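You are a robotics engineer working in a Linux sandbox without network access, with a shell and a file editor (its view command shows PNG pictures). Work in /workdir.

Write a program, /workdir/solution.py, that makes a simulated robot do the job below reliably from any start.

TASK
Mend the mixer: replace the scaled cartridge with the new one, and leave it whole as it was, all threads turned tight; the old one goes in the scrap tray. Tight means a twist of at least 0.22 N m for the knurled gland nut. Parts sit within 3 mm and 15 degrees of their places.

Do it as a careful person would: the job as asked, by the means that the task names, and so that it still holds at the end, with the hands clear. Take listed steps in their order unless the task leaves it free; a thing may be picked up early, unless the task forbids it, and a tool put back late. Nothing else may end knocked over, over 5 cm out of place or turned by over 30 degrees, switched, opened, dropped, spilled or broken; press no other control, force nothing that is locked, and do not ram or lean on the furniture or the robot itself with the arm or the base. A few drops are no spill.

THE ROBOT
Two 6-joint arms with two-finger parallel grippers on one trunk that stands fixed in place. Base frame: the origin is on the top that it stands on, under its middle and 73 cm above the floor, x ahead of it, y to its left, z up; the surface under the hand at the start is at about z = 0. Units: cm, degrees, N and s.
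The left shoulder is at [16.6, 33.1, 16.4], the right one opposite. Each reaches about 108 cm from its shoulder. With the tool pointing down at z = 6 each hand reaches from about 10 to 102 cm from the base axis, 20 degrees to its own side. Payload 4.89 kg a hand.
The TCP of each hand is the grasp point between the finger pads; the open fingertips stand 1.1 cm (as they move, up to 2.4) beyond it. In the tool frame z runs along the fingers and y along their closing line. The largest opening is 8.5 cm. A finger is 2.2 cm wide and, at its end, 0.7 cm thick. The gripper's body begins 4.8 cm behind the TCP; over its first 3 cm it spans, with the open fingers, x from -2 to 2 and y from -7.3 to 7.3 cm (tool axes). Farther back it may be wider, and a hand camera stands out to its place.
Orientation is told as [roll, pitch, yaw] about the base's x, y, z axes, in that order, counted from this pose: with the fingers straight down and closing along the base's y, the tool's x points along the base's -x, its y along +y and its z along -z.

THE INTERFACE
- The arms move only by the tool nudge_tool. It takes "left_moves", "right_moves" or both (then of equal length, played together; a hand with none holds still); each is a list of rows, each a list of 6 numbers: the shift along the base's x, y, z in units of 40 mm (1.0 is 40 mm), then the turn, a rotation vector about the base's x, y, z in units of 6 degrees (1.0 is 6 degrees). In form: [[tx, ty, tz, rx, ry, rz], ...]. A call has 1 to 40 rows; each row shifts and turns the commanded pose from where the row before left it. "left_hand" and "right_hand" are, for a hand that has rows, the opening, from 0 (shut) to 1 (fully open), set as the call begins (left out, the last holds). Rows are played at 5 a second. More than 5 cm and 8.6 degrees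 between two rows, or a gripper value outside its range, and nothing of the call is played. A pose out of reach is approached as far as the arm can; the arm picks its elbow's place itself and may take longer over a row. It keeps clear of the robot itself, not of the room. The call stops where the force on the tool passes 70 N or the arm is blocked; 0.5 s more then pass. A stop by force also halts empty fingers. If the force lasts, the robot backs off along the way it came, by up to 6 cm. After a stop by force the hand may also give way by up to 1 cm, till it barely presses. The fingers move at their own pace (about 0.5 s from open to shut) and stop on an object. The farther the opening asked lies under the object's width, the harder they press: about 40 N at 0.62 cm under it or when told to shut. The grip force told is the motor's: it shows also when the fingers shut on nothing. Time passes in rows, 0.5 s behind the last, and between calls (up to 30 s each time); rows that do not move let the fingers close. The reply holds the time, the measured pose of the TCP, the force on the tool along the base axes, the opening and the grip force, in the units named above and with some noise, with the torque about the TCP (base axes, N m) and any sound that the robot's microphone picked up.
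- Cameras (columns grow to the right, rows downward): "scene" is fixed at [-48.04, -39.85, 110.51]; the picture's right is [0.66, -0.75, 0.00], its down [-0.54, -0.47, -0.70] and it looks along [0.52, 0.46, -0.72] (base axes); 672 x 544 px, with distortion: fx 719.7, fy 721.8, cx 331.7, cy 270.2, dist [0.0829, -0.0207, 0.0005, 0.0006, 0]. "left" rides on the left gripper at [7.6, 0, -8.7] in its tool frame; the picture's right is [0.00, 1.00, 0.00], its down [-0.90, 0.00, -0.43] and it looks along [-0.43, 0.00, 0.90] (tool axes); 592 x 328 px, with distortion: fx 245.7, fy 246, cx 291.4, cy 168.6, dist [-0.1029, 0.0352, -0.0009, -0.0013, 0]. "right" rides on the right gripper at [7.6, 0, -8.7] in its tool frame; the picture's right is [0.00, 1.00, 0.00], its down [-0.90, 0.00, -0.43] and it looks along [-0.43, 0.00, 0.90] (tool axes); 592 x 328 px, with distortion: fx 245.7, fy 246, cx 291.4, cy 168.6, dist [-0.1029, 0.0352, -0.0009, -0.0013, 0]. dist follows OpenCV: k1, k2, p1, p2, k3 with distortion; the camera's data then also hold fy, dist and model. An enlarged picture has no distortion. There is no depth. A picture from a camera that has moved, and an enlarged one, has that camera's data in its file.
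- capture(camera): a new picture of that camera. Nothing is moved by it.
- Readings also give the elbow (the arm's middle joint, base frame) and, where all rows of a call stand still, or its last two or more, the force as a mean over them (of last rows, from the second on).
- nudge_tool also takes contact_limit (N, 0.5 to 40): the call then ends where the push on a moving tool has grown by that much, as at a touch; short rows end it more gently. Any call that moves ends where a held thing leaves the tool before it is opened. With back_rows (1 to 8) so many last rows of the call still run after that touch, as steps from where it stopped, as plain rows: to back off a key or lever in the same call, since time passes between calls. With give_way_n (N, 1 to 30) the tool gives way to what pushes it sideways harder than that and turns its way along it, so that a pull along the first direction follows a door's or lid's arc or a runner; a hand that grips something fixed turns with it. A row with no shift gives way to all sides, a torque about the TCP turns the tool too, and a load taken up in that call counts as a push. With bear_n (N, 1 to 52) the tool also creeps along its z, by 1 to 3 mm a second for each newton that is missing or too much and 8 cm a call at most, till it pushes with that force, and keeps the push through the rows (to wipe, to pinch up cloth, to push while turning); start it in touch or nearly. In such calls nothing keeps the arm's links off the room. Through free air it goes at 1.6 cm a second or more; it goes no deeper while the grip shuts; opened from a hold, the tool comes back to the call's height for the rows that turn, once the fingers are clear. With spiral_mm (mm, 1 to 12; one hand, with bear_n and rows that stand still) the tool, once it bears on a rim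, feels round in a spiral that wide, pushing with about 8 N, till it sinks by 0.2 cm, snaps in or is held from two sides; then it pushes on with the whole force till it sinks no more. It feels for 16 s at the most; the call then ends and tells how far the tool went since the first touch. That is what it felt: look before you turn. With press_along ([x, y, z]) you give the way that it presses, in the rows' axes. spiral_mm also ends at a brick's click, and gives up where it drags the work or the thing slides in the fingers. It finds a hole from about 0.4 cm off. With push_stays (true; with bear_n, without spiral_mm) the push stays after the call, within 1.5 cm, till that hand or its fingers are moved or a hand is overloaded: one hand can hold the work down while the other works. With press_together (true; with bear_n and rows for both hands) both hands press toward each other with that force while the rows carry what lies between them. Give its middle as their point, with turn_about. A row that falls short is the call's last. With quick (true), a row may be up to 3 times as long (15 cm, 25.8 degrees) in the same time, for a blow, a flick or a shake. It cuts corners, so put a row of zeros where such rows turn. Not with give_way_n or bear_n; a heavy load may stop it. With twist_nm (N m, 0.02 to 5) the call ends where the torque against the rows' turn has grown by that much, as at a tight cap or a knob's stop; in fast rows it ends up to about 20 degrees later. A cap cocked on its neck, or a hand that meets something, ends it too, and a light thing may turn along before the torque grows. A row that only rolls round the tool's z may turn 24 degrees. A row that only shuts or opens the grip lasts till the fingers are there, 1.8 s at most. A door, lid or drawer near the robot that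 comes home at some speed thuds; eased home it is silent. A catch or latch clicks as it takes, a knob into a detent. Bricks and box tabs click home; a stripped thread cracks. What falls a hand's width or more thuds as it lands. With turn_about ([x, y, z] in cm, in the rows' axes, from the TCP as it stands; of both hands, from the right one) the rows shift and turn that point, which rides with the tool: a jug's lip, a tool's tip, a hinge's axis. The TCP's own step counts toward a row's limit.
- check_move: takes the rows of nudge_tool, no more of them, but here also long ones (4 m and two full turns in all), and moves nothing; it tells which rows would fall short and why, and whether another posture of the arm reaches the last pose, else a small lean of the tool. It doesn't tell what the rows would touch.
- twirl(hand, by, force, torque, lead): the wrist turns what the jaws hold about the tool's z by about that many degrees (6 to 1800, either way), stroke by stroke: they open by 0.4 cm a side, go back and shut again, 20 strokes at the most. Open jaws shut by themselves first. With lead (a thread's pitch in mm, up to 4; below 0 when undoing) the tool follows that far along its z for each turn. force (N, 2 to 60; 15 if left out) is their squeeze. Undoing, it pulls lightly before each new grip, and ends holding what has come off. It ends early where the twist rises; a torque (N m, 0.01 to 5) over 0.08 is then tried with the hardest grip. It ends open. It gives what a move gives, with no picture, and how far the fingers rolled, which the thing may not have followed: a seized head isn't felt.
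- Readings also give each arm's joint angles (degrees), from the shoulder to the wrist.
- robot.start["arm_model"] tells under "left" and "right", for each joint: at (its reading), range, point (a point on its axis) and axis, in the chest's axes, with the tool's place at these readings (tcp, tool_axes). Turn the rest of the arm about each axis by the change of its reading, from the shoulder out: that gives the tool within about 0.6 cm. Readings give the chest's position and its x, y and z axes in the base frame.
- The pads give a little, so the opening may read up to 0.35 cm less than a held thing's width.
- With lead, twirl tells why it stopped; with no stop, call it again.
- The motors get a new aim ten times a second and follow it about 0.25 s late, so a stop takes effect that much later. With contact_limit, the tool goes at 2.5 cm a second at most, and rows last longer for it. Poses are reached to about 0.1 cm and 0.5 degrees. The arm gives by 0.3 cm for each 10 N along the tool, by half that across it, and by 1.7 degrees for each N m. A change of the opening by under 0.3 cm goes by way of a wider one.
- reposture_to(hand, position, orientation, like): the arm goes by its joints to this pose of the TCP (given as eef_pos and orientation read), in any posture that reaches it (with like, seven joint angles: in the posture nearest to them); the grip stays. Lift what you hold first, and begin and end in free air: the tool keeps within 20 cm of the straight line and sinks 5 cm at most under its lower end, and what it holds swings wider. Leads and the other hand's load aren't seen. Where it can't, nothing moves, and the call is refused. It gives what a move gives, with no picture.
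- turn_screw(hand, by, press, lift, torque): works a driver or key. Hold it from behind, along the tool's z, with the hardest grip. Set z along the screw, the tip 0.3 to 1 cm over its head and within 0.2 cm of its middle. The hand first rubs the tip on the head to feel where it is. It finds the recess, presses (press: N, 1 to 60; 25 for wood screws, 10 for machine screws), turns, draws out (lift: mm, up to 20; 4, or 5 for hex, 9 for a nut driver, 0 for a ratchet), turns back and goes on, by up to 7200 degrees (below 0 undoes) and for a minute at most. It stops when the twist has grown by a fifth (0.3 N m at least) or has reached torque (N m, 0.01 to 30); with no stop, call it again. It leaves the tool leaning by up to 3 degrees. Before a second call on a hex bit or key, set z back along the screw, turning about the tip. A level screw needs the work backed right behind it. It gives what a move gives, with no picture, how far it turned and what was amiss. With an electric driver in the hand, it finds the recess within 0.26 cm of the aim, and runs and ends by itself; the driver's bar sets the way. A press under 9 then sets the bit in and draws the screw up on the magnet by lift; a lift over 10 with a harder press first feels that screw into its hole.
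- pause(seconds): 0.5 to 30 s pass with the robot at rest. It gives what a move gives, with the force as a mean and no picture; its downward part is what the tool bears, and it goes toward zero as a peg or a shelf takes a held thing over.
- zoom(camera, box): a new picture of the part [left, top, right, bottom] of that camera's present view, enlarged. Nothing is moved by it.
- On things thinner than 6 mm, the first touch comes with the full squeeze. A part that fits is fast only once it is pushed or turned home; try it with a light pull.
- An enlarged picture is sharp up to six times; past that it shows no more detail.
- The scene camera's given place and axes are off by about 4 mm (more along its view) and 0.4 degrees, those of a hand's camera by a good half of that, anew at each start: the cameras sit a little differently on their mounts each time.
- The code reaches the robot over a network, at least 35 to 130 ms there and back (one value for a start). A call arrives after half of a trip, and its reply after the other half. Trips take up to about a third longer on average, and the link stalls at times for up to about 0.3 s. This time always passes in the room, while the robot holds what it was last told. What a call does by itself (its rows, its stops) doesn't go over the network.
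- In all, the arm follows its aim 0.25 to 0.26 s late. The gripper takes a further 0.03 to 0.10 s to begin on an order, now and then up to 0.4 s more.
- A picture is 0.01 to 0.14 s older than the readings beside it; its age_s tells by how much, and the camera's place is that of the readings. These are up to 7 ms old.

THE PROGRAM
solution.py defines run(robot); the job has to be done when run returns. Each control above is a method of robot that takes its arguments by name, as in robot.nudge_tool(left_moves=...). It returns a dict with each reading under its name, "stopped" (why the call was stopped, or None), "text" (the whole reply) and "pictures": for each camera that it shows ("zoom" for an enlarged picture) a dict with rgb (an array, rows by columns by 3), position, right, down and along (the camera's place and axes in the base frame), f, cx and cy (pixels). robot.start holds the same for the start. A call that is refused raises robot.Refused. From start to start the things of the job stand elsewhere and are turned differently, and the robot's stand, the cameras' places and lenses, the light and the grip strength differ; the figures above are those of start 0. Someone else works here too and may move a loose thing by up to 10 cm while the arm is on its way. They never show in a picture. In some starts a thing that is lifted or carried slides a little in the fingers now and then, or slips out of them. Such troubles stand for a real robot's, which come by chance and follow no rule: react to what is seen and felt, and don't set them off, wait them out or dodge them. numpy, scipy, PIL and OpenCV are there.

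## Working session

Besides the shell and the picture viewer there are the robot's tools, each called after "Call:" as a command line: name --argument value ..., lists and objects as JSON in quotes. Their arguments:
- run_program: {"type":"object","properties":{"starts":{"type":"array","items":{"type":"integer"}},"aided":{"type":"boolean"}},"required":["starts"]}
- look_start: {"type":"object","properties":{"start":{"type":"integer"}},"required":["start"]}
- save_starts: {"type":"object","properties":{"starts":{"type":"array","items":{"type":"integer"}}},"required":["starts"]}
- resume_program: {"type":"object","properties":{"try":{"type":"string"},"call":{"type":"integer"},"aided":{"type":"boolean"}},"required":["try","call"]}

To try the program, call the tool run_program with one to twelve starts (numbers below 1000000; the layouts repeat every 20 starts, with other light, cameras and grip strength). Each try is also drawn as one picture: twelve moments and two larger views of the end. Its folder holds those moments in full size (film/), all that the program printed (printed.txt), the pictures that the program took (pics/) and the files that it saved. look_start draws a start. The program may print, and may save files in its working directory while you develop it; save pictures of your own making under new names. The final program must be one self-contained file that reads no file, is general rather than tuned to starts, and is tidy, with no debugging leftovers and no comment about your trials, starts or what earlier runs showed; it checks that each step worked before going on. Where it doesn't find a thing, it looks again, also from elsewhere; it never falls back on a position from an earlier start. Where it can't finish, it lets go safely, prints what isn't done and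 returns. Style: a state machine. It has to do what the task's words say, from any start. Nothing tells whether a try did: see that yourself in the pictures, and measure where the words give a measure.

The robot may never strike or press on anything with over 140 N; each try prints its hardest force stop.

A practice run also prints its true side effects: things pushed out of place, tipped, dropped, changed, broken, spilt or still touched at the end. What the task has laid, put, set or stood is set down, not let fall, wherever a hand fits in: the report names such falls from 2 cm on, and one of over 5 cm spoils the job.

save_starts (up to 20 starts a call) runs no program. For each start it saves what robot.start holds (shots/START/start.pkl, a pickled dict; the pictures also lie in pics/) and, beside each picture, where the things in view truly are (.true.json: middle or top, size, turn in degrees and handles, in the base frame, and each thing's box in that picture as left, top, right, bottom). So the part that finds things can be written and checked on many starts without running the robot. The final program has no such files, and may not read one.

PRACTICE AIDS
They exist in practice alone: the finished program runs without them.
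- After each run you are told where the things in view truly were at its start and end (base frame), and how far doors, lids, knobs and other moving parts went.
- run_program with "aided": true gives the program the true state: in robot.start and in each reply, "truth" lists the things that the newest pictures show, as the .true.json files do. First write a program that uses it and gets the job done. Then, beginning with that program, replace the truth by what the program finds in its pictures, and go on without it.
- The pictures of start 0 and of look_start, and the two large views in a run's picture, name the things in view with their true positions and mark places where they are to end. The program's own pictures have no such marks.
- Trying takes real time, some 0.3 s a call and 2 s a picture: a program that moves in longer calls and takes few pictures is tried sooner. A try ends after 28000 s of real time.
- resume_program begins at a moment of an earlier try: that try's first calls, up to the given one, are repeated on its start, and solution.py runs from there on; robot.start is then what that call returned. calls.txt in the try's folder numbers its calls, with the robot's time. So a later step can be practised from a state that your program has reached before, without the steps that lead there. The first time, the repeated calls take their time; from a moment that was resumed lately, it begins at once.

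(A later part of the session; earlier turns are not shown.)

```bash
cd /workdir; grep -n "APPROACH dome-tab 1" -A40 runs/046_start455/log.txt | cut -c1-260; grep -n "70 N\|passed\|blocked" runs/046_start455/log.txt | cut -c1-400
```

```text
74:## APPROACH dome-tab 1 t 81.6
75-68 nudge {moves: 3} t=83.1 p=[23.08, 18.99, 16.03] o=[0.0, -0.1, 0.2] F=[-0.1, -0.4, 0.0] T=-0.03 w=4.66 gf=0.1 
76-69 nudge {moves: 4, hand: 1.0} t=84.5 p=[23.99, 4.9, 16.03] o=[0.3, 0.2, -0.3] F=[0.7, -0.1, 0.9] T=0.01 w=8.52 gf=0.1 
77-70 nudge {moves: 1} t=85.3 p=[23.99, 4.99, 15.53] o=[0.0, 0.1, -0.3] F=[-0.6, -0.1, 0.2] T=0.02 w=8.52 gf=0.1 
78-71 zoom approach_dome-tab
79-##    find_on_mixer dome 0.67 foot [23.99  4.99  5.05] tilt 0 yaw 0 | err [-0.01 -0.01  0.1 ] tilt 0 dyaw 0 (0.1s)
80-72 nudge {moves: 4, hand: 0.79} t=86.8 p=[24.03, 5.06, 12.29] o=[0.0, 0.2, -0.3] F=[-0.4, -0.6, -0.2] T=0.02 w=6.75 gf=0.1 
81-73 zoom approach_dome-tab
82-##    find_on_mixer dome 0.69 foot [23.99  5.    5.03] tilt 0 yaw 0 | err [-0.02  0.    0.08] tilt 0 dyaw 0 (0.1s)
83-## GRIP dome-tab 1 t 86.8
84-74 nudge {moves: 1, hand: 0.79} t=87.7 p=[24.03, 5.06, 12.3] o=[0.0, 0.1, -0.3] F=[0.2, 0.3, -0.2] T=0.05 w=6.75 gf=0.1 
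85-75 nudge {moves: 13, contact_limit: 6} t=90.9 p=[23.99, 5.08, 8.53] o=[0.0, 0.1, -0.3] F=[-0.4, 0.2, 0.9] T=0.01 w=6.75 gf=0.1 
86-76 nudge {moves: 1, hand: 0.0} t=91.8 p=[23.98, 5.01, 8.53] o=[-0.2, 0.1, -0.3] F=[0.6, -0.7, 0.8] T=0.04 w=4.71 gf=28.1 stops so far: 1, the hardest at 70 N | stopped in row 1 (right hand): the force on the tool passed its limit at 70 N (the readings are f
87-77 nudge {moves: 1, hand: 0.79} t=92.8 p=[23.98, 5.0, 8.53] o=[-0.1, 0.1, -0.3] F=[-0.5, 0.4, 0.0] T=-0.02 w=6.7 gf=0.0 stops so far: 1, the hardest at 70 N
88-78 nudge {moves: 6} t=94.5 p=[23.99, 5.01, 14.49] o=[-0.1, 0.1, -0.3] F=[-0.3, -0.9, 0.1] T=0.01 w=6.7 gf=0.3 stops so far: 1, the hardest at 70 N
89-## SEARCH dome-tab 1 t 94.5
90-80 nudge {moves: 1} t=95.4 p=[24.0, 4.99, 15.99] o=[-0.1, 0.1, -0.3] F=[-1.0, -0.6, -0.5] T=-0.02 w=6.7 gf=0.1 stops so far: 1, the hardest at 70 N
91-81 nudge {moves: 1, hand: 1.0} t=96.2 p=[23.93, 4.93, 17.94] o=[-0.1, 0.1, -0.3] F=[-1.0, -1.0, -0.4] T=0.0 w=8.52 gf=0.0 stops so far: 1, the hardest at 70 N
92-82 zoom search_dome-tab
93-##    find_on_mixer dome 0.74 foot [23.98  4.99  4.91] tilt 0 yaw 0 | err [-0.02 -0.01 -0.04] tilt 0 dyaw 0 (0.1s)
94-## APPROACH dome-tab 2 t 96.2
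95-84 nudge {moves: 5, hand: 1.0} t=98.0 p=[23.98, 5.01, 16.0] o=[0.1, 0.1, -30.1] F=[-1.1, -0.4, 0.6] T=0.06 w=8.52 gf=0.0 stops so far: 1, the hardest at 70 N
96-85 nudge {moves: 1} t=98.8 p=[23.99, 5.0, 15.46] o=[-0.1, 0.1, -30.1] F=[0.3, 0.0, 0.5] T=0.01 w=8.52 gf=0.1 stops so far: 1, the hardest at 70 N
97-86 zoom approach_dome-tab
98-##    find_on_mixer dome 0.71 foot [23.99  4.99  5.02] tilt 0 yaw 0 | err [-0.01 -0.01  0.07] tilt 0 dyaw 0 (0.1s)
99-87 nudge {moves: 4, hand: 0.79} t=100.3 p=[23.96, 4.95, 12.26] o=[-0.1, 0.1, -30.1] F=[-0.3, -1.7, -0.2] T=0.03 w=6.69 gf=0.1 stops so far: 1, the hardest at 70 N
100-88 zoom approach_dome-tab
101-##    find_on_mixer dome 0.64 foot [23.99  5.    5.01] tilt 0 yaw 0 | err [-0.01  0.01  0.06] tilt 0 dyaw 0 (0.1s)
102-## GRIP dome-tab 2 t 100.3
103-89 nudge {moves: 1, hand: 0.79} t=101.2 p=[24.02, 5.03, 12.28] o=[-0.1, 0.1, -30.1] F=[-0.6, -0.3, 0.1] T=-0.01 w=6.69 gf=0.0 stops so far: 1, the hardest at 70 N
104-90 nudge {moves: 13, contact_limit: 6} t=104.4 p=[24.01, 5.02, 8.5] o=[0.0, 0.1, -30.1] F=[0.8, 0.4, -0.1] T=-0.02 w=6.69 gf=0.0 stops so far: 1, the hardest at 70 N
105-91 nudge {moves: 1, hand: 0.0} t=105.9 p=[24.01, 5.0, 8.52] o=[-0.2, 0.1, -30.1] F=[-0.2, 0.1, 0.2] T=-0.01 w=4.81 gf=27.6 stops so far: 1, the hardest at 70 N
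106-## LIFT dome-tab 1 t 105.9
107-92 nudge {moves: 5} t=107.5 p=[24.02, 4.99, 9.97] o=[-0.2, 0.1, -30.1] F=[0.2, 0.3, -0.5] T=-0.03 w=4.81 gf=27.3 heard: pop | stops so far: 1, the hardest at 70 N
108-93 nudge {moves: 5} t=109.0 p=[23.97, 5.0, 16.03] o=[-0.2, 0.1, -30.1] F=[0.7, 0.1, -0.3] T=-0.01 w=4.81 gf=27.7 stops so far: 1, the hardest at 70 N
109-94 zoom lift_dome-tab
110-##    find_in_hand dome 0.67 foot [23.95  5.   12.52] tilt 0 yaw 0 | err [-0.05  0.   -0.03] tilt 0 dyaw 0 (0.1s)
111-## SET_DOWN dome-tab 1 t 109.0
112-97 nudge {moves: 5} t=111.0 p=[29.07, -9.02, 15.88] o=[0.1, 0.1, -0.1] F=[-0.7, -0.7, -0.4] T=-0.02 w=4.81 gf=27.6 stops so far: 1, the hardest at 70 N
113-98 capture set_down_dome-tab
114-99 zoom set_down_dome-tab
86:76 nudge {moves: 1, hand: 0.0} t=91.8 p=[23.98, 5.01, 8.53] o=[-0.2, 0.1, -0.3] F=[0.6, -0.7, 0.8] T=0.04 w=4.71 gf=28.1 stops so far: 1, the hardest at 70 N | stopped in row 1 (right hand): the force on the tool passed its limit at 70 N (the readings are from after the stop); the commanded pose is now the measured one
87:77 nudge {moves: 1, hand: 0.79} t=92.8 p=[23.98, 5.0, 8.53] o=[-0.1, 0.1, -0.3] F=[-0.5, 0.4, 0.0] T=-0.02 w=6.7 gf=0.0 stops so far: 1, the hardest at 70 N
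88:78 nudge {moves: 6} t=94.5 p=[23.99, 5.01, 14.49] o=[-0.1, 0.1, -0.3] F=[-0.3, -0.9, 0.1] T=0.01 w=6.7 gf=0.3 stops so far: 1, the hardest at 70 N
90:80 nudge {moves: 1} t=95.4 p=[24.0, 4.99, 15.99] o=[-0.1, 0.1, -0.3] F=[-1.0, -0.6, -0.5] T=-0.02 w=6.7 gf=0.1 stops so far: 1, the hardest at 70 N
91:81 nudge {moves: 1, hand: 1.0} t=96.2 p=[23.93, 4.93, 17.94] o=[-0.1, 0.1, -0.3] F=[-1.0, -1.0, -0.4] T=0.0 w=8.52 gf=0.0 stops so far: 1, the hardest at 70 N
95:84 nudge {moves: 5, hand: 1.0} t=98.0 p=[23.98, 5.01, 16.0] o=[0.1, 0.1, -30.1] F=[-1.1, -0.4, 0.6] T=0.06 w=8.52 gf=0.0 stops so far: 1, the hardest at 70 N
96:85 nudge {moves: 1} t=98.8 p=[23.99, 5.0, 15.46] o=[-0.1, 0.1, -30.1] F=[0.3, 0.0, 0.5] T=0.01 w=8.52 gf=0.1 stops so far: 1, the hardest at 70 N
99:87 nudge {moves: 4, hand: 0.79} t=100.3 p=[23.96, 4.95, 12.26] o=[-0.1, 0.1, -30.1] F=[-0.3, -1.7, -0.2] T=0.03 w=6.69 gf=0.1 stops so far: 1, the hardest at 70 N
103:89 nudge {moves: 1, hand: 0.79} t=101.2 p=[24.02, 5.03, 12.28] o=[-0.1, 0.1, -30.1] F=[-0.6, -0.3, 0.1] T=-0.01 w=6.69 gf=0.0 stops so far: 1, the hardest at 70 N
104:90 nudge {moves: 13, contact_limit: 6} t=104.4 p=[24.01, 5.02, 8.5] o=[0.0, 0.1, -30.1] F=[0.8, 0.4, -0.1] T=-0.02 w=6.69 gf=0.0 stops so far: 1, the hardest at 70 N
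105:91 nudge {moves: 1, hand: 0.0} t=105.9 p=[24.01, 5.0, 8.52] o=[-0.2, 0.1, -30.1] F=[-0.2, 0.1, 0.2] T=-0.01 w=4.81 gf=27.6 stops so far: 1, the hardest at 70 N
107:92 nudge {moves: 5} t=107.5 p=[24.02, 4.99, 9.97] o=[-0.2, 0.1, -30.1] F=[0.2, 0.3, -0.5] T=-0.03 w=4.81 gf=27.3 heard: pop | stops so far: 1, the hardest at 70 N
108:93 nudge {moves: 5} t=109.0 p=[23.97, 5.0, 16.03] o=[-0.2, 0.1, -30.1] F=[0.7, 0.1, -0.3] T=-0.01 w=4.81 gf=27.7 stops so far: 1, the hardest at 70 N
112:97 nudge {moves: 5} t=111.0 p=[29.07, -9.02, 15.88] o=[0.1, 0.1, -0.1] F=[-0.7, -0.7, -0.4] T=-0.02 w=4.81 gf=27.6 stops so far: 1, the hardest at 70 N
116:100 nudge {moves: 7} t=113.4 p=[28.9, -8.93, 5.51] o=[0.0, 0.1, -0.2] F=[-0.2, -0.5, -0.8] T=0.01 w=4.81 gf=28.4 stops so far: 1, the hardest at 70 N
117:101 nudge {moves: 4, contact_limit: 5} t=114.8 p=[28.95, -8.97, 4.37] o=[0.0, 0.1, -0.2] F=[0.4, 0.0, 0.0] T=0.03 w=4.81 gf=28.0 stops so far: 1, the hardest at 70 N
118:102 nudge {moves: 1, hand: 0.68} t=116.0 p=[29.07, -9.02, 4.11] o=[0.0, 0.1, -0.2] F=[0.5, -1.3, 0.2] T=0.03 w=5.81 gf=0.1 stops so far: 1, the hardest at 70 N
122:103 nudge {moves: 1, hand: 0.79} t=117.0 p=[29.07, -9.02, 4.1] o=[0.0, 0.1, -0.2] F=[-0.3, -0.1, -0.1] T=-0.02 w=6.69 gf=0.0 stops so far: 1, the hardest at 70 N
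123:104 nudge {moves: 8} t=119.2 p=[29.05, -9.01, 16.01] o=[0.0, 0.1, -0.2] F=[0.7, 0.0, -0.7] T=0.03 w=6.69 gf=0.0 stops so far: 1, the hardest at 70 N
124:105 pause {seconds: 2} t=121.8 p=[29.06, -9.01, 15.99] o=[0.0, 0.1, -0.2] F=[0.2, 0.1, -0.1] T=0.02 w=6.69 gf=0.1 stops so far: 1, the hardest at 70 N
126:107 nudge {moves: 6, hand: 1.0} t=123.6 p=[29.04, -9.0, 24.08] o=[-0.2, 0.1, 39.8] F=[0.3, -0.3, -0.2] T=-0.03 w=8.46 gf=0.1 stops so far: 1, the hardest at 70 N
131:111 nudge {moves: 6, hand: 1.0} t=127.6 p=[23.99, 5.05, 16.02] o=[-0.5, 0.0, -0.2] F=[0.5, -0.2, 1.7] T=-0.01 w=8.46 gf=0.0 stops so far: 1, the hardest at 70 N
132:112 nudge {moves: 1} t=128.4 p=[23.97, 5.0, 15.46] o=[-0.2, 0.1, -0.1] F=[-0.1, 0.2, -0.7] T=-0.03 w=8.46 gf=0.0 stops so far: 1, the hardest at 70 N
135:114 nudge {moves: 5, hand: 0.71} t=130.2 p=[23.96, 4.96, 11.86] o=[-0.3, 0.1, -0.1] F=[0.1, -0.4, 0.4] T=-0.01 w=6.09 gf=0.0 stops so far: 1, the hardest at 70 N
139:116 nudge {moves: 1, hand: 0.71} t=131.2 p=[23.96, 4.96, 11.84] o=[-0.2, 0.0, -0.1] F=[0.5, -0.9, 0.0] T=0.0 w=6.09 gf=0.1 stops so far: 1, the hardest at 70 N
140:117 nudge {moves: 12, contact_limit: 6} t=134.2 p=[23.94, 5.0, 8.46] o=[-0.2, 0.0, -0.1] F=[-0.4, -0.2, -0.5] T=0.02 w=6.09 gf=0.1 stops so far: 1, the hardest at 70 N
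141:118 nudge {moves: 1, hand: 0.0} t=135.7 p=[23.94, 5.0, 8.49] o=[-0.2, 0.0, -0.1] F=[-0.2, 0.7, -0.6] T=0.09 w=4.01 gf=27.9 stops so far: 1, the hardest at 70 N
143:119 nudge {moves: 1, hand: 0.71} t=136.7 p=[23.94, 5.0, 8.48] o=[-0.2, 0.0, -0.1] F=[0.1, -0.5, 0.6] T=-0.02 w=6.08 gf=0.1 stops so far: 1, the hardest at 70 N
144:120 nudge {moves: 6} t=138.5 p=[23.97, 5.02, 8.41] o=[0.1, -0.1, -106.3] F=[0.1, 0.2, -0.5] T=0.02 w=6.08 gf=0.1 stops so far: 1, the hardest at 70 N
145:121 nudge {moves: 1} t=139.2 p=[23.95, 5.01, 8.62] o=[0.1, -0.1, -106.1] F=[-0.4, 0.5, 0.0] T=0.0 w=6.08 gf=0.1 stops so far: 1, the hardest at 70 N
146:122 nudge {moves: 1, hand: 0.0} t=140.2 p=[23.99, 5.0, 8.66] o=[0.2, 0.0, -106.1] F=[-0.4, -1.3, 1.2] T=-0.15 w=4.04 gf=27.5 stops so far: 1, the hardest at 70 N
147:123 nudge {moves: 17, twist_nm: 1.2} t=144.2 p=[24.0, 5.01, 8.79] o=[0.1, -0.1, -145.9] F=[-0.8, 0.1, 6.2] T=0.01 w=4.04 gf=27.6 stops so far: 1, the hardest at 70 N
148:124 nudge {moves: 7, contact_limit: 6} t=145.8 p=[24.0, 5.0, 8.79] o=[0.1, -0.1, -146.2] F=[0.4, 1.4, -0.7] T=-0.02 w=4.04 gf=27.9 stops so far: 1, the hardest at 70 N | stopped in row 5 (right hand): CONTACT
149:125 nudge {moves: 1, hand: 0.71} t=146.7 p=[24.01, 5.0, 8.79] o=[0.1, -0.1, -146.2] F=[0.2, 0.1, -0.3] T=-0.04 w=6.04 gf=0.2 stops so far: 1, the hardest at 70 N
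150:126 nudge {moves: 17} t=150.7 p=[24.01, 4.98, 8.79] o=[0.0, -0.1, -106.5] F=[-0.2, -1.7, 0.3] T=0.01 w=6.04 gf=0.1 stops so far: 1, the hardest at 70 N
151:127 nudge {moves: 1} t=151.5 p=[24.03, 4.99, 8.63] o=[0.0, -0.1, -106.2] F=[-0.4, -0.3, 0.9] T=-0.02 w=6.04 gf=0.0 stops so far: 1, the hardest at 70 N
152:128 nudge {moves: 1, hand: 0.0} t=153.0 p=[24.01, 4.99, 8.67] o=[-0.1, -0.1, -106.2] F=[-1.2, -1.7, 5.1] T=0.03 w=4.04 gf=27.8 stops so far: 1, the hardest at 70 N
153:129 nudge {moves: 17, twist_nm: 1.2} t=157.0 p=[23.99, 5.0, 8.78] o=[0.0, 0.0, -146.0] F=[0.0, -0.9, 5.8] T=-0.02 w=4.04 gf=27.3 stops so far: 1, the hardest at 70 N
154:130 nudge {moves: 7, contact_limit: 6} t=158.7 p=[23.99, 5.0, 8.78] o=[0.0, 0.0, -146.2] F=[-0.6, -0.6, -0.2] T=0.01 w=4.04 gf=27.4 stops so far: 1, the hardest at 70 N | stopped in row 6 (right hand): CONTACT
155:131 nudge {moves: 1, hand: 0.71} t=159.7 p=[23.99, 5.0, 8.78] o=[0.0, 0.0, -146.2] F=[-0.7, 0.1, -1.1] T=0.01 w=6.08 gf=0.1 stops so far: 1, the hardest at 70 N
156:132 nudge {moves: 17} t=163.7 p=[24.0, 4.98, 8.73] o=[-0.2, 0.1, -106.6] F=[-0.7, -0.8, 0.3] T=0.0 w=6.08 gf=0.0 stops so far: 1, the hardest at 70 N
157:133 nudge {moves: 1} t=164.4 p=[24.01, 4.99, 8.62] o=[-0.2, 0.1, -106.4] F=[0.1, -0.8, 0.2] T=-0.04 w=6.08 gf=0.0 stops so far: 1, the hardest at 70 N
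158:134 nudge {moves: 1, hand: 0.0} t=165.9 p=[24.01, 4.99, 8.65] o=[-0.2, 0.1, -106.3] F=[-0.1, 0.4, 0.3] T=-0.01 w=4.06 gf=27.6 stops so far: 1, the hardest at 70 N
159:135 nudge {moves: 17, twist_nm: 1.2} t=169.9 p=[23.98, 4.99, 8.78] o=[-0.3, 0.1, -146.5] F=[-0.1, -2.1, 6.1] T=-0.03 w=4.06 gf=27.3 stops so far: 1, the hardest at 70 N
160:136 nudge {moves: 7, contact_limit: 6} t=171.5 p=[23.98, 4.99, 8.78] o=[-0.3, 0.1, -146.7] F=[-0.7, -1.0, 0.1] T=0.05 w=4.06 gf=27.4 stops so far: 1, the hardest at 70 N | stopped in row 5 (right hand): CONTACT
161:137 nudge {moves: 1, hand: 0.71} t=172.5 p=[23.98, 4.99, 8.78] o=[-0.3, 0.1, -146.7] F=[0.5, -0.4, 0.8] T=0.01 w=6.14 gf=0.1 stops so far: 1, the hardest at 70 N
162:138 nudge {moves: 16} t=176.2 p=[23.98, 4.95, 8.74] o=[-0.3, 0.0, -106.2] F=[-0.1, -1.6, -0.8] T=0.01 w=6.14 gf=0.0 stops so far: 1, the hardest at 70 N
163:139 nudge {moves: 1} t=177.0 p=[23.97, 4.97, 8.63] o=[0.2, -0.1, -106.0] F=[-0.4, -0.5, -0.4] T=-0.02 w=6.14 gf=0.2 stops so far: 1, the hardest at 70 N
164:140 nudge {moves: 1, hand: 0.0} t=178.5 p=[23.98, 4.97, 8.65] o=[0.2, -0.1, -106.0] F=[-0.2, 0.0, 0.4] T=0.01 w=4.07 gf=27.7 stops so far: 1, the hardest at 70 N
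165:141 nudge {moves: 17, twist_nm: 1.2} t=182.5 p=[23.96, 4.98, 8.7] o=[0.2, -0.1, -145.7] F=[0.4, 0.0, 3.1] T=0.01 w=4.07 gf=27.6 stops so far: 1, the hardest at 70 N
166:142 nudge {moves: 7, contact_limit: 6} t=184.5 p=[23.97, 5.01, 9.37] o=[0.2, -0.1, -146.1] F=[0.3, 1.3, -0.8] T=0.01 w=4.07 gf=28.2 stops so far: 1, the hardest at 70 N
168:143 nudge {moves: 5} t=186.0 p=[24.01, 4.96, 10.91] o=[0.2, -0.1, -146.1] F=[-1.4, -0.7, -1.4] T=0.02 w=4.07 gf=27.4 stops so far: 1, the hardest at 70 N
169:144 nudge {moves: 4} t=187.4 p=[24.02, 4.95, 16.0] o=[0.2, -0.1, -146.1] F=[0.6, 0.3, -1.3] T=-0.01 w=4.07 gf=27.4 stops so far: 1, the hardest at 70 N
173:148 nudge {moves: 35} t=195.5 p=[42.86, -17.15, 15.95] o=[0.4, 0.2, -29.5] F=[-0.8, -0.5, -1.3] T=0.01 w=4.07 gf=27.8 stops so far: 1, the hardest at 70 N
177:151 nudge {moves: 8} t=198.1 p=[42.84, -17.03, 4.86] o=[0.4, 0.1, -29.9] F=[-0.4, -0.1, -1.1] T=-0.03 w=4.07 gf=27.5 stops so far: 1, the hardest at 70 N
178:152 nudge {moves: 5, contact_limit: 5} t=199.7 p=[42.95, -17.06, 3.54] o=[0.4, 0.1, -29.9] F=[0.5, 0.1, -1.9] T=0.02 w=4.07 gf=27.5 stops so far: 1, the hardest at 70 N
179:153 nudge {moves: 18, contact_limit: 4} t=201.8 p=[42.9, -17.06, 2.87] o=[0.3, 0.1, -29.9] F=[1.5, 0.0, 0.9] T=0.01 w=4.07 gf=27.9 stops so far: 1, the hardest at 70 N | stopped in row 8 (right hand): CONTACT
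181:154 nudge {moves: 1, hand: 0.71} t=202.8 p=[42.9, -17.06, 2.86] o=[0.3, 0.1, -29.9] F=[0.6, -0.2, -0.1] T=-0.03 w=6.03 gf=0.0 stops so far: 1, the hardest at 70 N
182:155 nudge {moves: 4} t=204.2 p=[42.8, -17.16, 8.82] o=[-0.1, 0.1, -29.9] F=[-0.1, 0.8, 0.3] T=0.02 w=6.03 gf=0.1 stops so far: 1, the hardest at 70 N
187:158 nudge {moves: 3} t=205.9 p=[42.9, -17.17, 16.2] o=[-0.1, 0.0, -29.9] F=[0.7, -0.9, 0.4] T=0.0 w=6.03 gf=0.1 stops so far: 1, the hardest at 70 N
188:159 nudge {moves: 8, hand: 1.0} t=208.2 p=[23.89, 4.9, 16.77] o=[-0.2, 0.0, 0.2] F=[-0.3, 0.2, -0.5] T=0.0 w=8.54 gf=0.1 stops so far: 1, the hardest at 70 N
191:161 nudge {moves: 7, hand: 0.58} t=210.3 p=[23.99, 4.99, 11.36] o=[-0.1, 0.1, 0.2] F=[-0.4, -0.4, -0.1] T=-0.03 w=4.91 gf=0.1 stops so far: 1, the hardest at 70 N
195:163 nudge {moves: 1, hand: 0.58} t=211.3 p=[23.99, 4.99, 11.39] o=[-0.1, 0.1, 0.2] F=[-0.1, -0.2, 0.1] T=-0.02 w=4.91 gf=0.2 stops so far: 1, the hardest at 70 N
196:164 nudge {moves: 6, contact_limit: 6} t=213.1 p=[24.01, 5.02, 9.73] o=[-0.1, 0.1, 0.2] F=[0.7, -0.5, 0.2] T=-0.01 w=4.91 gf=0.0 stops so far: 1, the hardest at 70 N
197:165 nudge {moves: 1, hand: 0.0} t=214.6 p=[24.01, 5.02, 9.72] o=[-0.1, 0.1, 0.2] F=[0.3, 0.5, 0.3] T=-0.02 w=2.87 gf=27.6 stops so far: 1, the hardest at 70 N
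< truncated lines 107-348 >
... -1.1, -0.1] T=-0.18 w=4.06 gf=28.0 stops so far: 1, the hardest at 70 N
682:523 pause {seconds: 0.5} t=690.4 p=[23.97, 4.97, 8.67] o=[0.0, 0.1, 41.7] F=[0.8, -1.6, 0.7] T=-0.19 w=4.06 gf=27.8 stops so far: 1, the hardest at 70 N
684:524 nudge {moves: 1} t=691.1 p=[23.97, 4.97, 8.67] o=[0.0, 0.1, 39.8] F=[-0.1, -0.6, 0.0] T=0.36 w=4.06 gf=27.9 stops so far: 1, the hardest at 70 N
685:525 pause {seconds: 0.5} t=692.2 p=[23.97, 4.97, 8.68] o=[0.1, 0.1, 39.5] F=[-0.9, 0.8, -0.2] T=0.26 w=4.06 gf=28.0 stops so far: 1, the hardest at 70 N
686:526 pause {seconds: 0.5} t=693.3 p=[23.97, 4.97, 8.68] o=[0.1, 0.1, 39.3] F=[-0.3, -0.8, -0.2] T=0.01 w=4.06 gf=27.5 stops so far: 1, the hardest at 70 N
687:527 pause {seconds: 0.5} t=694.3 p=[23.97, 4.97, 8.68] o=[0.0, 0.1, 39.3] F=[0.3, 0.7, 0.1] T=-0.07 w=4.06 gf=27.8 stops so far: 1, the hardest at 70 N
688:528 pause {seconds: 0.5} t=695.4 p=[23.97, 4.97, 8.69] o=[0.0, 0.1, 39.3] F=[0.1, 0.9, -0.1] T=0.04 w=4.06 gf=28.0 stops so far: 1, the hardest at 70 N
689:529 pause {seconds: 0.5} t=696.5 p=[23.97, 4.97, 8.69] o=[0.0, 0.1, 39.2] F=[-0.5, 2.4, -1.6] T=0.3 w=4.06 gf=27.9 stops so far: 1, the hardest at 70 N
691:530 nudge {moves: 1} t=697.2 p=[23.97, 4.97, 8.7] o=[0.0, 0.1, 37.6] F=[1.1, 1.0, -1.7] T=0.48 w=4.06 gf=27.7 stops so far: 1, the hardest at 70 N
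692:531 pause {seconds: 0.5} t=698.3 p=[23.97, 4.97, 8.7] o=[0.1, 0.1, 37.1] F=[-0.9, -2.0, 0.4] T=0.04 w=4.06 gf=27.8 stops so far: 1, the hardest at 70 N
693:532 pause {seconds: 0.5} t=699.4 p=[23.97, 4.97, 8.71] o=[0.0, 0.1, 37.0] F=[-0.6, -1.1, -0.7] T=-0.07 w=4.06 gf=27.8 stops so far: 1, the hardest at 70 N
694:533 pause {seconds: 0.5} t=700.4 p=[23.97, 4.97, 8.71] o=[0.0, 0.1, 36.9] F=[-0.5, -0.3, -0.2] T=0.09 w=4.06 gf=27.5 stops so far: 1, the hardest at 70 N
695:534 pause {seconds: 0.5} t=701.5 p=[23.99, 4.99, 8.7] o=[0.0, 0.1, 36.9] F=[0.8, 1.5, -1.2] T=0.27 w=4.06 gf=28.1 stops so far: 1, the hardest at 70 N
696:535 pause {seconds: 0.5} t=702.6 p=[23.99, 5.0, 8.7] o=[0.0, 0.1, 36.9] F=[-0.2, -1.3, 0.8] T=-0.17 w=4.06 gf=27.9 stops so far: 1, the hardest at 70 N
698:536 nudge {moves: 1} t=703.3 p=[23.99, 4.99, 8.71] o=[0.0, 0.1, 35.3] F=[0.6, 0.0, 0.0] T=0.57 w=4.06 gf=27.8 stops so far: 1, the hardest at 70 N
699:537 pause {seconds: 0.5} t=704.4 p=[23.98, 4.99, 8.71] o=[0.0, 0.1, 34.9] F=[-0.2, -1.9, 0.2] T=0.11 w=4.06 gf=27.5 stops so far: 1, the hardest at 70 N
700:538 pause {seconds: 0.5} t=705.5 p=[23.99, 4.99, 8.72] o=[0.1, 0.1, 34.7] F=[0.9, 1.7, -1.4] T=0.36 w=4.06 gf=28.1 stops so far: 1, the hardest at 70 N
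701:539 pause {seconds: 0.5} t=706.5 p=[23.99, 4.99, 8.72] o=[0.0, 0.1, 34.7] F=[-0.8, 0.4, 0.5] T=0.21 w=4.06 gf=27.8 stops so far: 1, the hardest at 70 N
702:540 pause {seconds: 0.5} t=707.6 p=[23.99, 4.99, 8.73] o=[0.0, 0.1, 34.6] F=[0.4, -1.5, -0.2] T=-0.06 w=4.06 gf=27.8 stops so far: 1, the hardest at 70 N
703:541 pause {seconds: 0.5} t=708.6 p=[23.99, 5.0, 8.74] o=[0.0, 0.1, 34.6] F=[0.5, 0.1, -1.8] T=0.29 w=4.06 gf=27.9 stops so far: 1, the hardest at 70 N
705:542 nudge {moves: 1} t=710.2 p=[23.99, 5.0, 8.74] o=[0.0, 0.1, 32.3] F=[0.9, 0.6, 1.3] T=0.44 w=4.08 gf=27.9 stops so far: 1, the hardest at 70 N
706:543 pause {seconds: 0.5} t=711.2 p=[23.99, 5.0, 8.73] o=[0.0, 0.1, 32.1] F=[-0.4, -0.3, 2.3] T=0.37 w=4.08 gf=27.9 stops so far: 1, the hardest at 70 N
707:544 pause {seconds: 0.5} t=712.3 p=[23.99, 5.0, 8.73] o=[0.0, 0.1, 32.0] F=[-1.1, -1.9, 3.9] T=0.15 w=4.08 gf=28.5 stops so far: 1, the hardest at 70 N
708:545 pause {seconds: 0.5} t=713.4 p=[23.99, 5.0, 8.72] o=[0.0, 0.1, 32.0] F=[0.4, -1.0, 2.3] T=0.22 w=4.08 gf=27.4 stops so far: 1, the hardest at 70 N
709:546 pause {seconds: 0.5} t=714.4 p=[23.99, 5.0, 8.72] o=[0.0, 0.1, 31.9] F=[-0.9, 0.6, 2.7] T=0.15 w=4.08 gf=27.6 stops so far: 1, the hardest at 70 N
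710:547 pause {seconds: 0.5} t=715.5 p=[23.99, 5.0, 8.72] o=[0.0, 0.1, 31.9] F=[-0.5, 0.2, 4.2] T=0.14 w=4.08 gf=28.0 stops so far: 1, the hardest at 70 N
712:548 nudge {moves: 1} t=716.3 p=[23.99, 5.0, 8.7] o=[-0.1, 0.1, 30.1] F=[-0.1, 0.2, 0.5] T=0.4 w=4.08 gf=28.2 stops so far: 1, the hardest at 70 N
713:549 pause {seconds: 0.5} t=717.4 p=[23.99, 5.0, 8.7] o=[0.0, 0.1, 29.7] F=[0.1, -1.4, 2.8] T=0.2 w=4.08 gf=27.5 stops so far: 1, the hardest at 70 N
714:550 pause {seconds: 0.5} t=718.4 p=[23.98, 5.0, 8.7] o=[0.0, 0.1, 29.5] F=[-0.1, -0.4, 0.6] T=0.21 w=4.08 gf=27.5 stops so far: 1, the hardest at 70 N
715:551 pause {seconds: 0.5} t=719.5 p=[23.98, 5.0, 8.7] o=[0.0, 0.1, 29.4] F=[-0.3, -0.8, -0.2] T=0.27 w=4.08 gf=27.3 stops so far: 1, the hardest at 70 N
716:552 pause {seconds: 0.5} t=720.5 p=[23.98, 5.0, 8.69] o=[0.0, 0.1, 29.4] F=[-0.3, 0.9, -0.5] T=0.25 w=4.08 gf=28.2 stops so far: 1, the hardest at 70 N
717:553 pause {seconds: 0.5} t=721.6 p=[23.98, 5.0, 8.69] o=[0.0, 0.1, 29.4] F=[-0.1, 0.8, -0.6] T=0.32 w=4.08 gf=28.4 stops so far: 1, the hardest at 70 N
719:554 nudge {moves: 1} t=722.4 p=[23.98, 5.0, 8.69] o=[0.0, 0.1, 27.5] F=[0.2, 0.5, 0.0] T=0.38 w=4.08 gf=27.8 stops so far: 1, the hardest at 70 N
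720:555 pause {seconds: 0.5} t=723.4 p=[23.98, 4.99, 8.69] o=[0.0, 0.1, 27.2] F=[0.4, 0.6, 0.7] T=0.35 w=4.08 gf=28.3 stops so far: 1, the hardest at 70 N
721:556 pause {seconds: 0.5} t=724.5 p=[23.98, 4.99, 8.69] o=[0.0, 0.1, 27.1] F=[1.3, 1.5, -1.0] T=0.27 w=4.08 gf=28.4 stops so far: 1, the hardest at 70 N
722:557 pause {seconds: 0.5} t=725.6 p=[23.98, 4.99, 8.68] o=[0.0, 0.1, 27.0] F=[-0.5, 0.2, 0.5] T=0.14 w=4.08 gf=27.6 stops so far: 1, the hardest at 70 N
723:558 pause {seconds: 0.5} t=726.6 p=[23.97, 4.99, 8.68] o=[0.0, 0.1, 27.0] F=[-0.6, -0.3, -0.5] T=0.09 w=4.08 gf=27.9 stops so far: 1, the hardest at 70 N
724:559 pause {seconds: 0.5} t=727.7 p=[23.97, 4.99, 8.68] o=[0.0, 0.1, 27.0] F=[0.2, 0.4, 0.3] T=0.16 w=4.08 gf=27.6 stops so far: 1, the hardest at 70 N
726:560 nudge {moves: 1} t=728.5 p=[23.97, 4.99, 8.68] o=[0.0, 0.1, 24.9] F=[-0.2, 0.6, -0.2] T=0.27 w=4.08 gf=27.5 stops so far: 1, the hardest at 70 N
727:561 pause {seconds: 0.5} t=729.5 p=[23.97, 4.99, 8.67] o=[0.0, 0.2, 24.6] F=[0.1, 1.7, 0.1] T=0.22 w=4.08 gf=27.8 stops so far: 1, the hardest at 70 N
728:562 pause {seconds: 0.5} t=730.6 p=[23.97, 4.99, 8.67] o=[0.0, 0.2, 24.5] F=[-0.3, 0.1, 0.0] T=0.14 w=4.08 gf=28.5 stops so far: 1, the hardest at 70 N
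729:563 pause {seconds: 0.5} t=731.6 p=[23.96, 4.99, 8.67] o=[0.0, 0.2, 24.5] F=[-1.4, -0.9, 0.7] T=0.0 w=4.08 gf=28.0 stops so far: 1, the hardest at 70 N
730:564 pause {seconds: 0.5} t=732.7 p=[23.96, 4.99, 8.67] o=[0.0, 0.2, 24.4] F=[-0.9, -1.5, 0.5] T=-0.08 w=4.08 gf=27.5 stops so far: 1, the hardest at 70 N
731:565 pause {seconds: 0.5} t=733.8 p=[23.96, 4.99, 8.67] o=[0.0, 0.2, 24.4] F=[-1.4, -1.5, 2.4] T=-0.1 w=4.08 gf=27.9 stops so far: 1, the hardest at 70 N
735:566 nudge {moves: 1, hand: 0.71} t=734.7 p=[23.97, 4.99, 8.66] o=[0.0, 0.2, 24.4] F=[0.0, 0.7, 0.8] T=-0.01 w=6.04 gf=0.0 stops so far: 1, the hardest at 70 N
736:567 nudge {moves: 4} t=736.1 p=[23.97, 4.95, 14.68] o=[0.0, 0.1, 24.4] F=[-0.4, -0.3, 0.0] T=0.03 w=6.04 gf=0.1 stops so far: 1, the hardest at 70 N
741:570 nudge {moves: 1} t=737.4 p=[23.97, 4.93, 16.08] o=[0.0, 0.1, 24.4] F=[-0.3, 0.2, 0.2] T=0.01 w=6.04 gf=0.0 stops so far: 1, the hardest at 70 N
742:571 nudge {moves: 5, hand: 1.0} t=739.0 p=[33.09, -8.93, 16.07] o=[0.4, 0.0, 0.4] F=[-1.0, 0.1, 1.0] T=-0.01 w=8.51 gf=0.0 stops so far: 1, the hardest at 70 N
743:572 nudge {moves: 3} t=740.2 p=[33.12, -9.01, 10.58] o=[0.1, -0.1, 0.5] F=[0.5, 0.6, -0.3] T=-0.04 w=8.51 gf=0.0 stops so far: 1, the hardest at 70 N
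746:574 nudge {moves: 5, hand: 0.79} t=742.2 p=[33.03, -8.96, 7.39] o=[0.2, -0.2, 0.5] F=[-0.2, -0.1, 0.3] T=0.0 w=6.71 gf=0.0 stops so far: 1, the hardest at 70 N
750:576 nudge {moves: 1, hand: 0.79} t=743.3 p=[33.03, -8.96, 7.41] o=[0.2, -0.2, 0.5] F=[0.1, 0.6, -0.1] T=0.0 w=6.71 gf=0.0 stops so far: 1, the hardest at 70 N
751:577 nudge {moves: 13, contact_limit: 6} t=746.5 p=[33.05, -9.01, 3.41] o=[0.2, -0.2, 0.5] F=[0.8, -0.3, -0.1] T=0.01 w=6.71 gf=0.0 stops so far: 1, the hardest at 70 N
752:578 nudge {moves: 1} t=747.3 p=[33.07, -8.94, 3.52] o=[0.2, -0.2, 0.5] F=[0.3, 0.2, -1.2] T=-0.05 w=6.71 gf=0.1 stops so far: 1, the hardest at 70 N
753:579 nudge {moves: 1, hand: 0.0} t=748.8 p=[33.07, -8.94, 3.52] o=[0.2, -0.2, 0.5] F=[0.1, -0.1, -1.0] T=0.0 w=4.75 gf=28.2 stops so far: 1, the hardest at 70 N
755:580 nudge {moves: 6} t=750.5 p=[33.03, -8.94, 5.03] o=[0.2, -0.2, 0.5] F=[-0.4, -0.6, -1.7] T=-0.01 w=4.75 gf=27.7 stops so far: 1, the hardest at 70 N
756:581 nudge {moves: 5} t=752.1 p=[32.98, -8.97, 11.84] o=[0.2, -0.1, 0.5] F=[0.2, -0.1, -0.6] T=0.03 w=4.75 gf=27.3 stops so far: 1, the hardest at 70 N
757:582 nudge {moves: 2, hand: 0.68} t=753.1 p=[33.02, -8.89, 14.59] o=[0.2, -0.2, 0.5] F=[0.6, -0.1, -0.4] T=0.0 w=5.8 gf=0.1 stops so far: 1, the hardest at 70 N
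761:583 nudge {moves: 1, hand: 0.79} t=754.1 p=[33.02, -8.89, 14.58] o=[0.2, -0.2, 0.5] F=[-0.1, 0.7, 0.6] T=-0.01 w=6.69 gf=0.1 stops so far: 1, the hardest at 70 N
762:584 nudge {moves: 1} t=754.8 p=[33.02, -8.9, 15.96] o=[-0.3, 0.0, 0.5] F=[0.0, -0.1, 0.4] T=0.03 w=6.69 gf=0.0 stops so far: 1, the hardest at 70 N
763:585 pause {seconds: 2} t=757.4 p=[33.01, -8.9, 15.94] o=[-0.3, 0.1, 0.5] F=[0.8, 0.1, 0.8] T=0.02 w=6.69 gf=0.1 stops so far: 1, the hardest at 70 N
765:587 nudge {moves: 3, hand: 1.0} t=758.6 p=[32.95, -8.92, 24.04] o=[-0.2, 0.0, 0.5] F=[-0.4, -0.2, -1.2] T=0.01 w=8.51 gf=0.0 stops so far: 1, the hardest at 70 N
772:592 nudge {moves: 3, hand: 1.0} t=764.7 p=[32.95, -8.89, 15.96] o=[-0.1, 0.3, -0.1] F=[0.5, -0.4, -0.1] T=-0.01 w=8.51 gf=0.1 stops so far: 1, the hardest at 70 N
773:593 nudge {moves: 3} t=765.9 p=[32.98, -8.91, 10.47] o=[-0.1, 0.3, -0.1] F=[0.7, 0.5, 0.2] T=0.01 w=8.51 gf=0.3 stops so far: 1, the hardest at 70 N
776:595 nudge {moves: 5, hand: 0.79} t=767.8 p=[32.91, -8.97, 7.26] o=[-0.1, 0.2, -0.1] F=[0.4, -0.3, 0.3] T=-0.01 w=6.71 gf=0.1 stops so far: 1, the hardest at 70 N
780:597 nudge {moves: 1, hand: 0.79} t=769.0 p=[32.9, -8.96, 7.29] o=[-0.1, 0.2, -0.1] F=[-0.4, 0.1, 0.4] T=0.01 w=6.71 gf=0.1 stops so far: 1, the hardest at 70 N
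781:598 nudge {moves: 13, contact_limit: 6} t=772.2 p=[32.91, -8.95, 3.6] o=[-0.1, 0.2, -0.1] F=[0.0, 0.7, -0.6] T=0.02 w=6.71 gf=0.1 stops so far: 1, the hardest at 70 N
782:599 nudge {moves: 1, hand: 0.0} t=773.9 p=[32.89, -8.93, 3.52] o=[-0.1, 0.2, -0.1] F=[-0.2, -0.7, 0.0] T=0.01 w=4.76 gf=27.0 stops so far: 1, the hardest at 70 N
784:600 nudge {moves: 5} t=775.4 p=[32.84, -8.98, 5.01] o=[-0.1, 0.2, -0.1] F=[-0.1, 0.2, -0.7] T=-0.03 w=4.76 gf=27.9 stops so far: 1, the hardest at 70 N
785:601 nudge {moves: 8} t=777.6 p=[32.9, -8.95, 16.02] o=[-0.1, 0.2, -0.1] F=[-0.3, 0.9, -0.3] T=0.03 w=4.76 gf=27.3 stops so far: 1, the hardest at 70 N
789:604 nudge {moves: 5} t=779.7 p=[23.97, 4.96, 15.92] o=[0.0, 0.2, 0.0] F=[0.1, 0.3, 0.2] T=-0.04 w=4.76 gf=27.2 stops so far: 1, the hardest at 70 N
792:606 nudge {moves: 2} t=780.9 p=[23.98, 5.07, 15.46] o=[-0.1, 0.2, 0.0] F=[-0.3, 0.3, 0.2] T=0.0 w=4.76 gf=28.2 stops so far: 1, the hardest at 70 N
795:608 nudge {moves: 4} t=782.6 p=[24.01, 4.96, 14.56] o=[-0.1, 0.2, 0.0] F=[-0.4, -0.4, -0.8] T=0.0 w=4.76 gf=28.3 stops so far: 1, the hardest at 70 N
796:609 nudge {moves: 40, contact_limit: 5} t=791.1 p=[24.03, 4.98, 8.54] o=[0.0, 0.2, 0.0] F=[0.6, 1.5, -0.1] T=0.02 w=4.76 gf=27.7 heard: snap | stops so far: 1, the hardest at 70 N
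797:610 nudge {moves: 3, contact_limit: 5} t=792.2 p=[24.03, 4.99, 8.52] o=[-0.1, 0.2, 0.0] F=[0.1, 0.7, 0.2] T=0.02 w=4.76 gf=27.4 stops so far: 1, the hardest at 70 N | stopped in row 3 (right hand): CONTACT
801:612 nudge {moves: 8, bear_n: 18} t=794.6 p=[24.05, 4.99, 8.43] o=[0.0, 0.1, 0.1] F=[-1.6, -1.7, 17.2] T=0.12 w=4.73 gf=27.9 stops so far: 1, the hardest at 70 N
803:613 nudge {moves: 1, hand: 0.79} t=796.0 p=[24.05, 4.99, 8.42] o=[0.0, 0.1, 0.1] F=[0.8, 1.2, 0.2] T=0.0 w=6.74 gf=0.1 stops so far: 1, the hardest at 70 N
804:614 nudge {moves: 4} t=797.4 p=[23.97, 4.9, 13.76] o=[0.0, 0.1, 0.1] F=[0.2, -0.3, -0.6] T=0.02 w=6.74 gf=0.1 stops so far: 1, the hardest at 70 N
809:617 nudge {moves: 1} t=798.5 p=[23.97, 4.89, 16.07] o=[0.0, 0.1, 0.1] F=[0.0, 0.7, -0.2] T=0.02 w=6.74 gf=0.0 stops so far: 1, the hardest at 70 N
810:618 nudge {moves: 4, hand: 1.0} t=799.9 p=[22.94, 19.07, 16.06] o=[-0.4, 0.2, 0.1] F=[-0.1, 0.4, 0.0] T=-0.01 w=8.52 gf=0.0 stops so far: 1, the hardest at 70 N
811:619 nudge {moves: 3} t=801.1 p=[22.93, 18.99, 9.64] o=[-0.2, 0.2, 0.1] F=[-0.4, 0.2, 0.9] T=0.02 w=8.52 gf=0.1 stops so far: 1, the hardest at 70 N
814:621 nudge {moves: 6, hand: 0.54} t=803.2 p=[22.98, 19.05, 5.59] o=[-0.2, 0.2, 0.1] F=[0.3, -0.3, 0.9] T=-0.03 w=4.65 gf=0.1 stops so far: 1, the hardest at 70 N
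818:623 nudge {moves: 1, hand: 0.54} t=804.3 p=[22.95, 18.98, 5.52] o=[-0.2, 0.2, 0.1] F=[-0.3, 0.5, 0.7] T=0.0 w=4.65 gf=0.0 stops so far: 1, the hardest at 70 N
819:624 nudge {moves: 10, contact_limit: 6} t=806.9 p=[23.0, 19.01, 2.53] o=[-0.2, 0.2, 0.1] F=[0.5, -0.1, -0.4] T=-0.02 w=4.65 gf=0.0 stops so far: 1, the hardest at 70 N
820:625 nudge {moves: 1, hand: 0.0} t=807.9 p=[23.01, 19.01, 2.54] o=[-0.2, 0.2, 0.1] F=[0.3, 0.0, 0.0] T=-0.02 w=2.56 gf=27.7 stops so far: 1, the hardest at 70 N
822:626 nudge {moves: 5} t=809.5 p=[22.94, 18.99, 3.97] o=[-0.2, 0.2, 0.1] F=[0.0, 0.3, 0.3] T=-0.02 w=2.56 gf=27.7 stops so far: 1, the hardest at 70 N
823:627 nudge {moves: 8} t=811.6 p=[22.93, 18.98, 16.08] o=[-0.2, 0.2, 0.1] F=[-0.7, 0.8, -1.2] T=-0.01 w=2.56 gf=27.8 stops so far: 1, the hardest at 70 N
827:630 nudge {moves: 4} t=813.4 p=[23.94, 4.93, 15.94] o=[-0.1, 0.5, -0.5] F=[-0.2, 0.5, -0.2] T=0.0 w=2.56 gf=27.6 stops so far: 1, the hardest at 70 N
830:632 nudge {moves: 5} t=815.2 p=[24.02, 5.03, 14.55] o=[-0.1, 0.5, -0.4] F=[-0.1, 0.1, -0.1] T=0.01 w=2.56 gf=27.9 stops so far: 1, the hardest at 70 N
833:634 nudge {moves: 4} t=816.8 p=[24.0, 4.99, 13.48] o=[-0.2, 0.5, -0.4] F=[-1.0, -0.7, -0.8] T=0.01 w=2.56 gf=27.5 stops so far: 1, the hardest at 70 N
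834:635 nudge {moves: 16, contact_limit: 5} t=820.6 p=[23.99, 4.99, 11.52] o=[-0.2, 0.5, -0.4] F=[-0.7, -0.6, 0.3] T=0.03 w=2.56 gf=27.4 stops so far: 1, the hardest at 70 N | stopped in row 16 (right hand): CONTACT
838:637 nudge {moves: 8, bear_n: 18} t=823.0 p=[24.0, 5.02, 11.52] o=[-0.1, 0.4, -0.4] F=[-3.3, -2.6, 15.7] T=0.0 w=2.56 gf=28.2 stops so far: 1, the hardest at 70 N
840:638 nudge {moves: 1, hand: 0.54} t=824.4 p=[24.0, 5.01, 11.51] o=[-0.2, 0.5, -0.4] F=[-0.5, -1.1, -0.6] T=0.0 w=4.64 gf=0.1 stops so far: 1, the hardest at 70 N
841:639 nudge {moves: 4} t=825.8 p=[24.0, 5.01, 16.86] o=[-0.1, 0.4, -0.4] F=[-0.5, 0.0, -0.5] T=-0.01 w=4.64 gf=0.0 stops so far: 1, the hardest at 70 N
846:641 nudge {moves: 4, hand: 1.0} t=827.5 p=[24.03, 4.97, 30.05] o=[-0.1, 0.4, 0.1] F=[0.2, 1.2, -0.3] T=-0.01 w=8.53 gf=0.0 stops so far: 1, the hardest at 70 N
```

```bash
cd /workdir; ls; ls src dev; wc -l src/* solution.py; cat dev/build.sh; ls runs | tail -30
```

```text
dev
pics
runs
shots
solution.py
src
start0
dev:
ba.py
base.py
build.sh
cal1.pkl
cam.py
data.py
drop.py
e1.py
e10.py
e11.py
e12.py
e2.py
e3.py
e4.py
e5.py
e6.py
e7.py
e8.py
e9.py
ed.py
fits.pkl
geo1.py
geo2.py
harness.py
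hem.py
lib.py
mc.py
mkresume.py
mont.py
mounts.pkl
odd.py
p1.py
p2.py
probe.py
r1.py
r2.py
r3.py
r4.py
r5.py
res.py
sh.py
slides.py
stack.py
t3.py
t4.py
t5.py
t6.py
t7.py
t8.py
t9.py
t_cal.py
t_cls.py
t_col.py
t_find.py
t_halo.py
t_halo2.py
t_hand.py
t_mix.py
t_on.py
t_sur.py
tints.pkl
tune.py
tw.py
x1.py
x2.py

src:
10_geometry.py
20_shapes.py
30_vision.py
33_room.py
35_finding.py
40_arm.py
45_grasps.py
50_job.py
    84 src/10_geometry.py
   124 src/20_shapes.py
   181 src/30_vision.py
    93 src/33_room.py
   236 src/35_finding.py
   213 src/40_arm.py
    85 src/45_grasps.py
   515 src/50_job.py
  1453 solution.py
  2984 total
#!/bin/bash
# build.sh [final | dev | drop FILE]
cd /workdir
cat src/*.py > solution.py
if [ "$1" = drop ]; then cat $2 >> solution.py; fi
if [ "$1" != final ]; then cat dev/harness.py >> solution.py; fi
python3 -c "import ast;ast.parse(open('solution.py').read())" && python3 -m pyflakes solution.py 2>/dev/null; wc -l solution.py
044_start406
044_start407
044_start408
044_start409
044_start410
044_start411
045_start400
045_start412
045_start413
045_start414
045_start415
045_start416
045_start417
045_start418
045_start419
045_start420
045_start422
045_start427
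046_start441
046_start443
046_start444
046_start445
046_start446
046_start448
046_start449
046_start450
046_start451
046_start452
046_start455
046_start458
```

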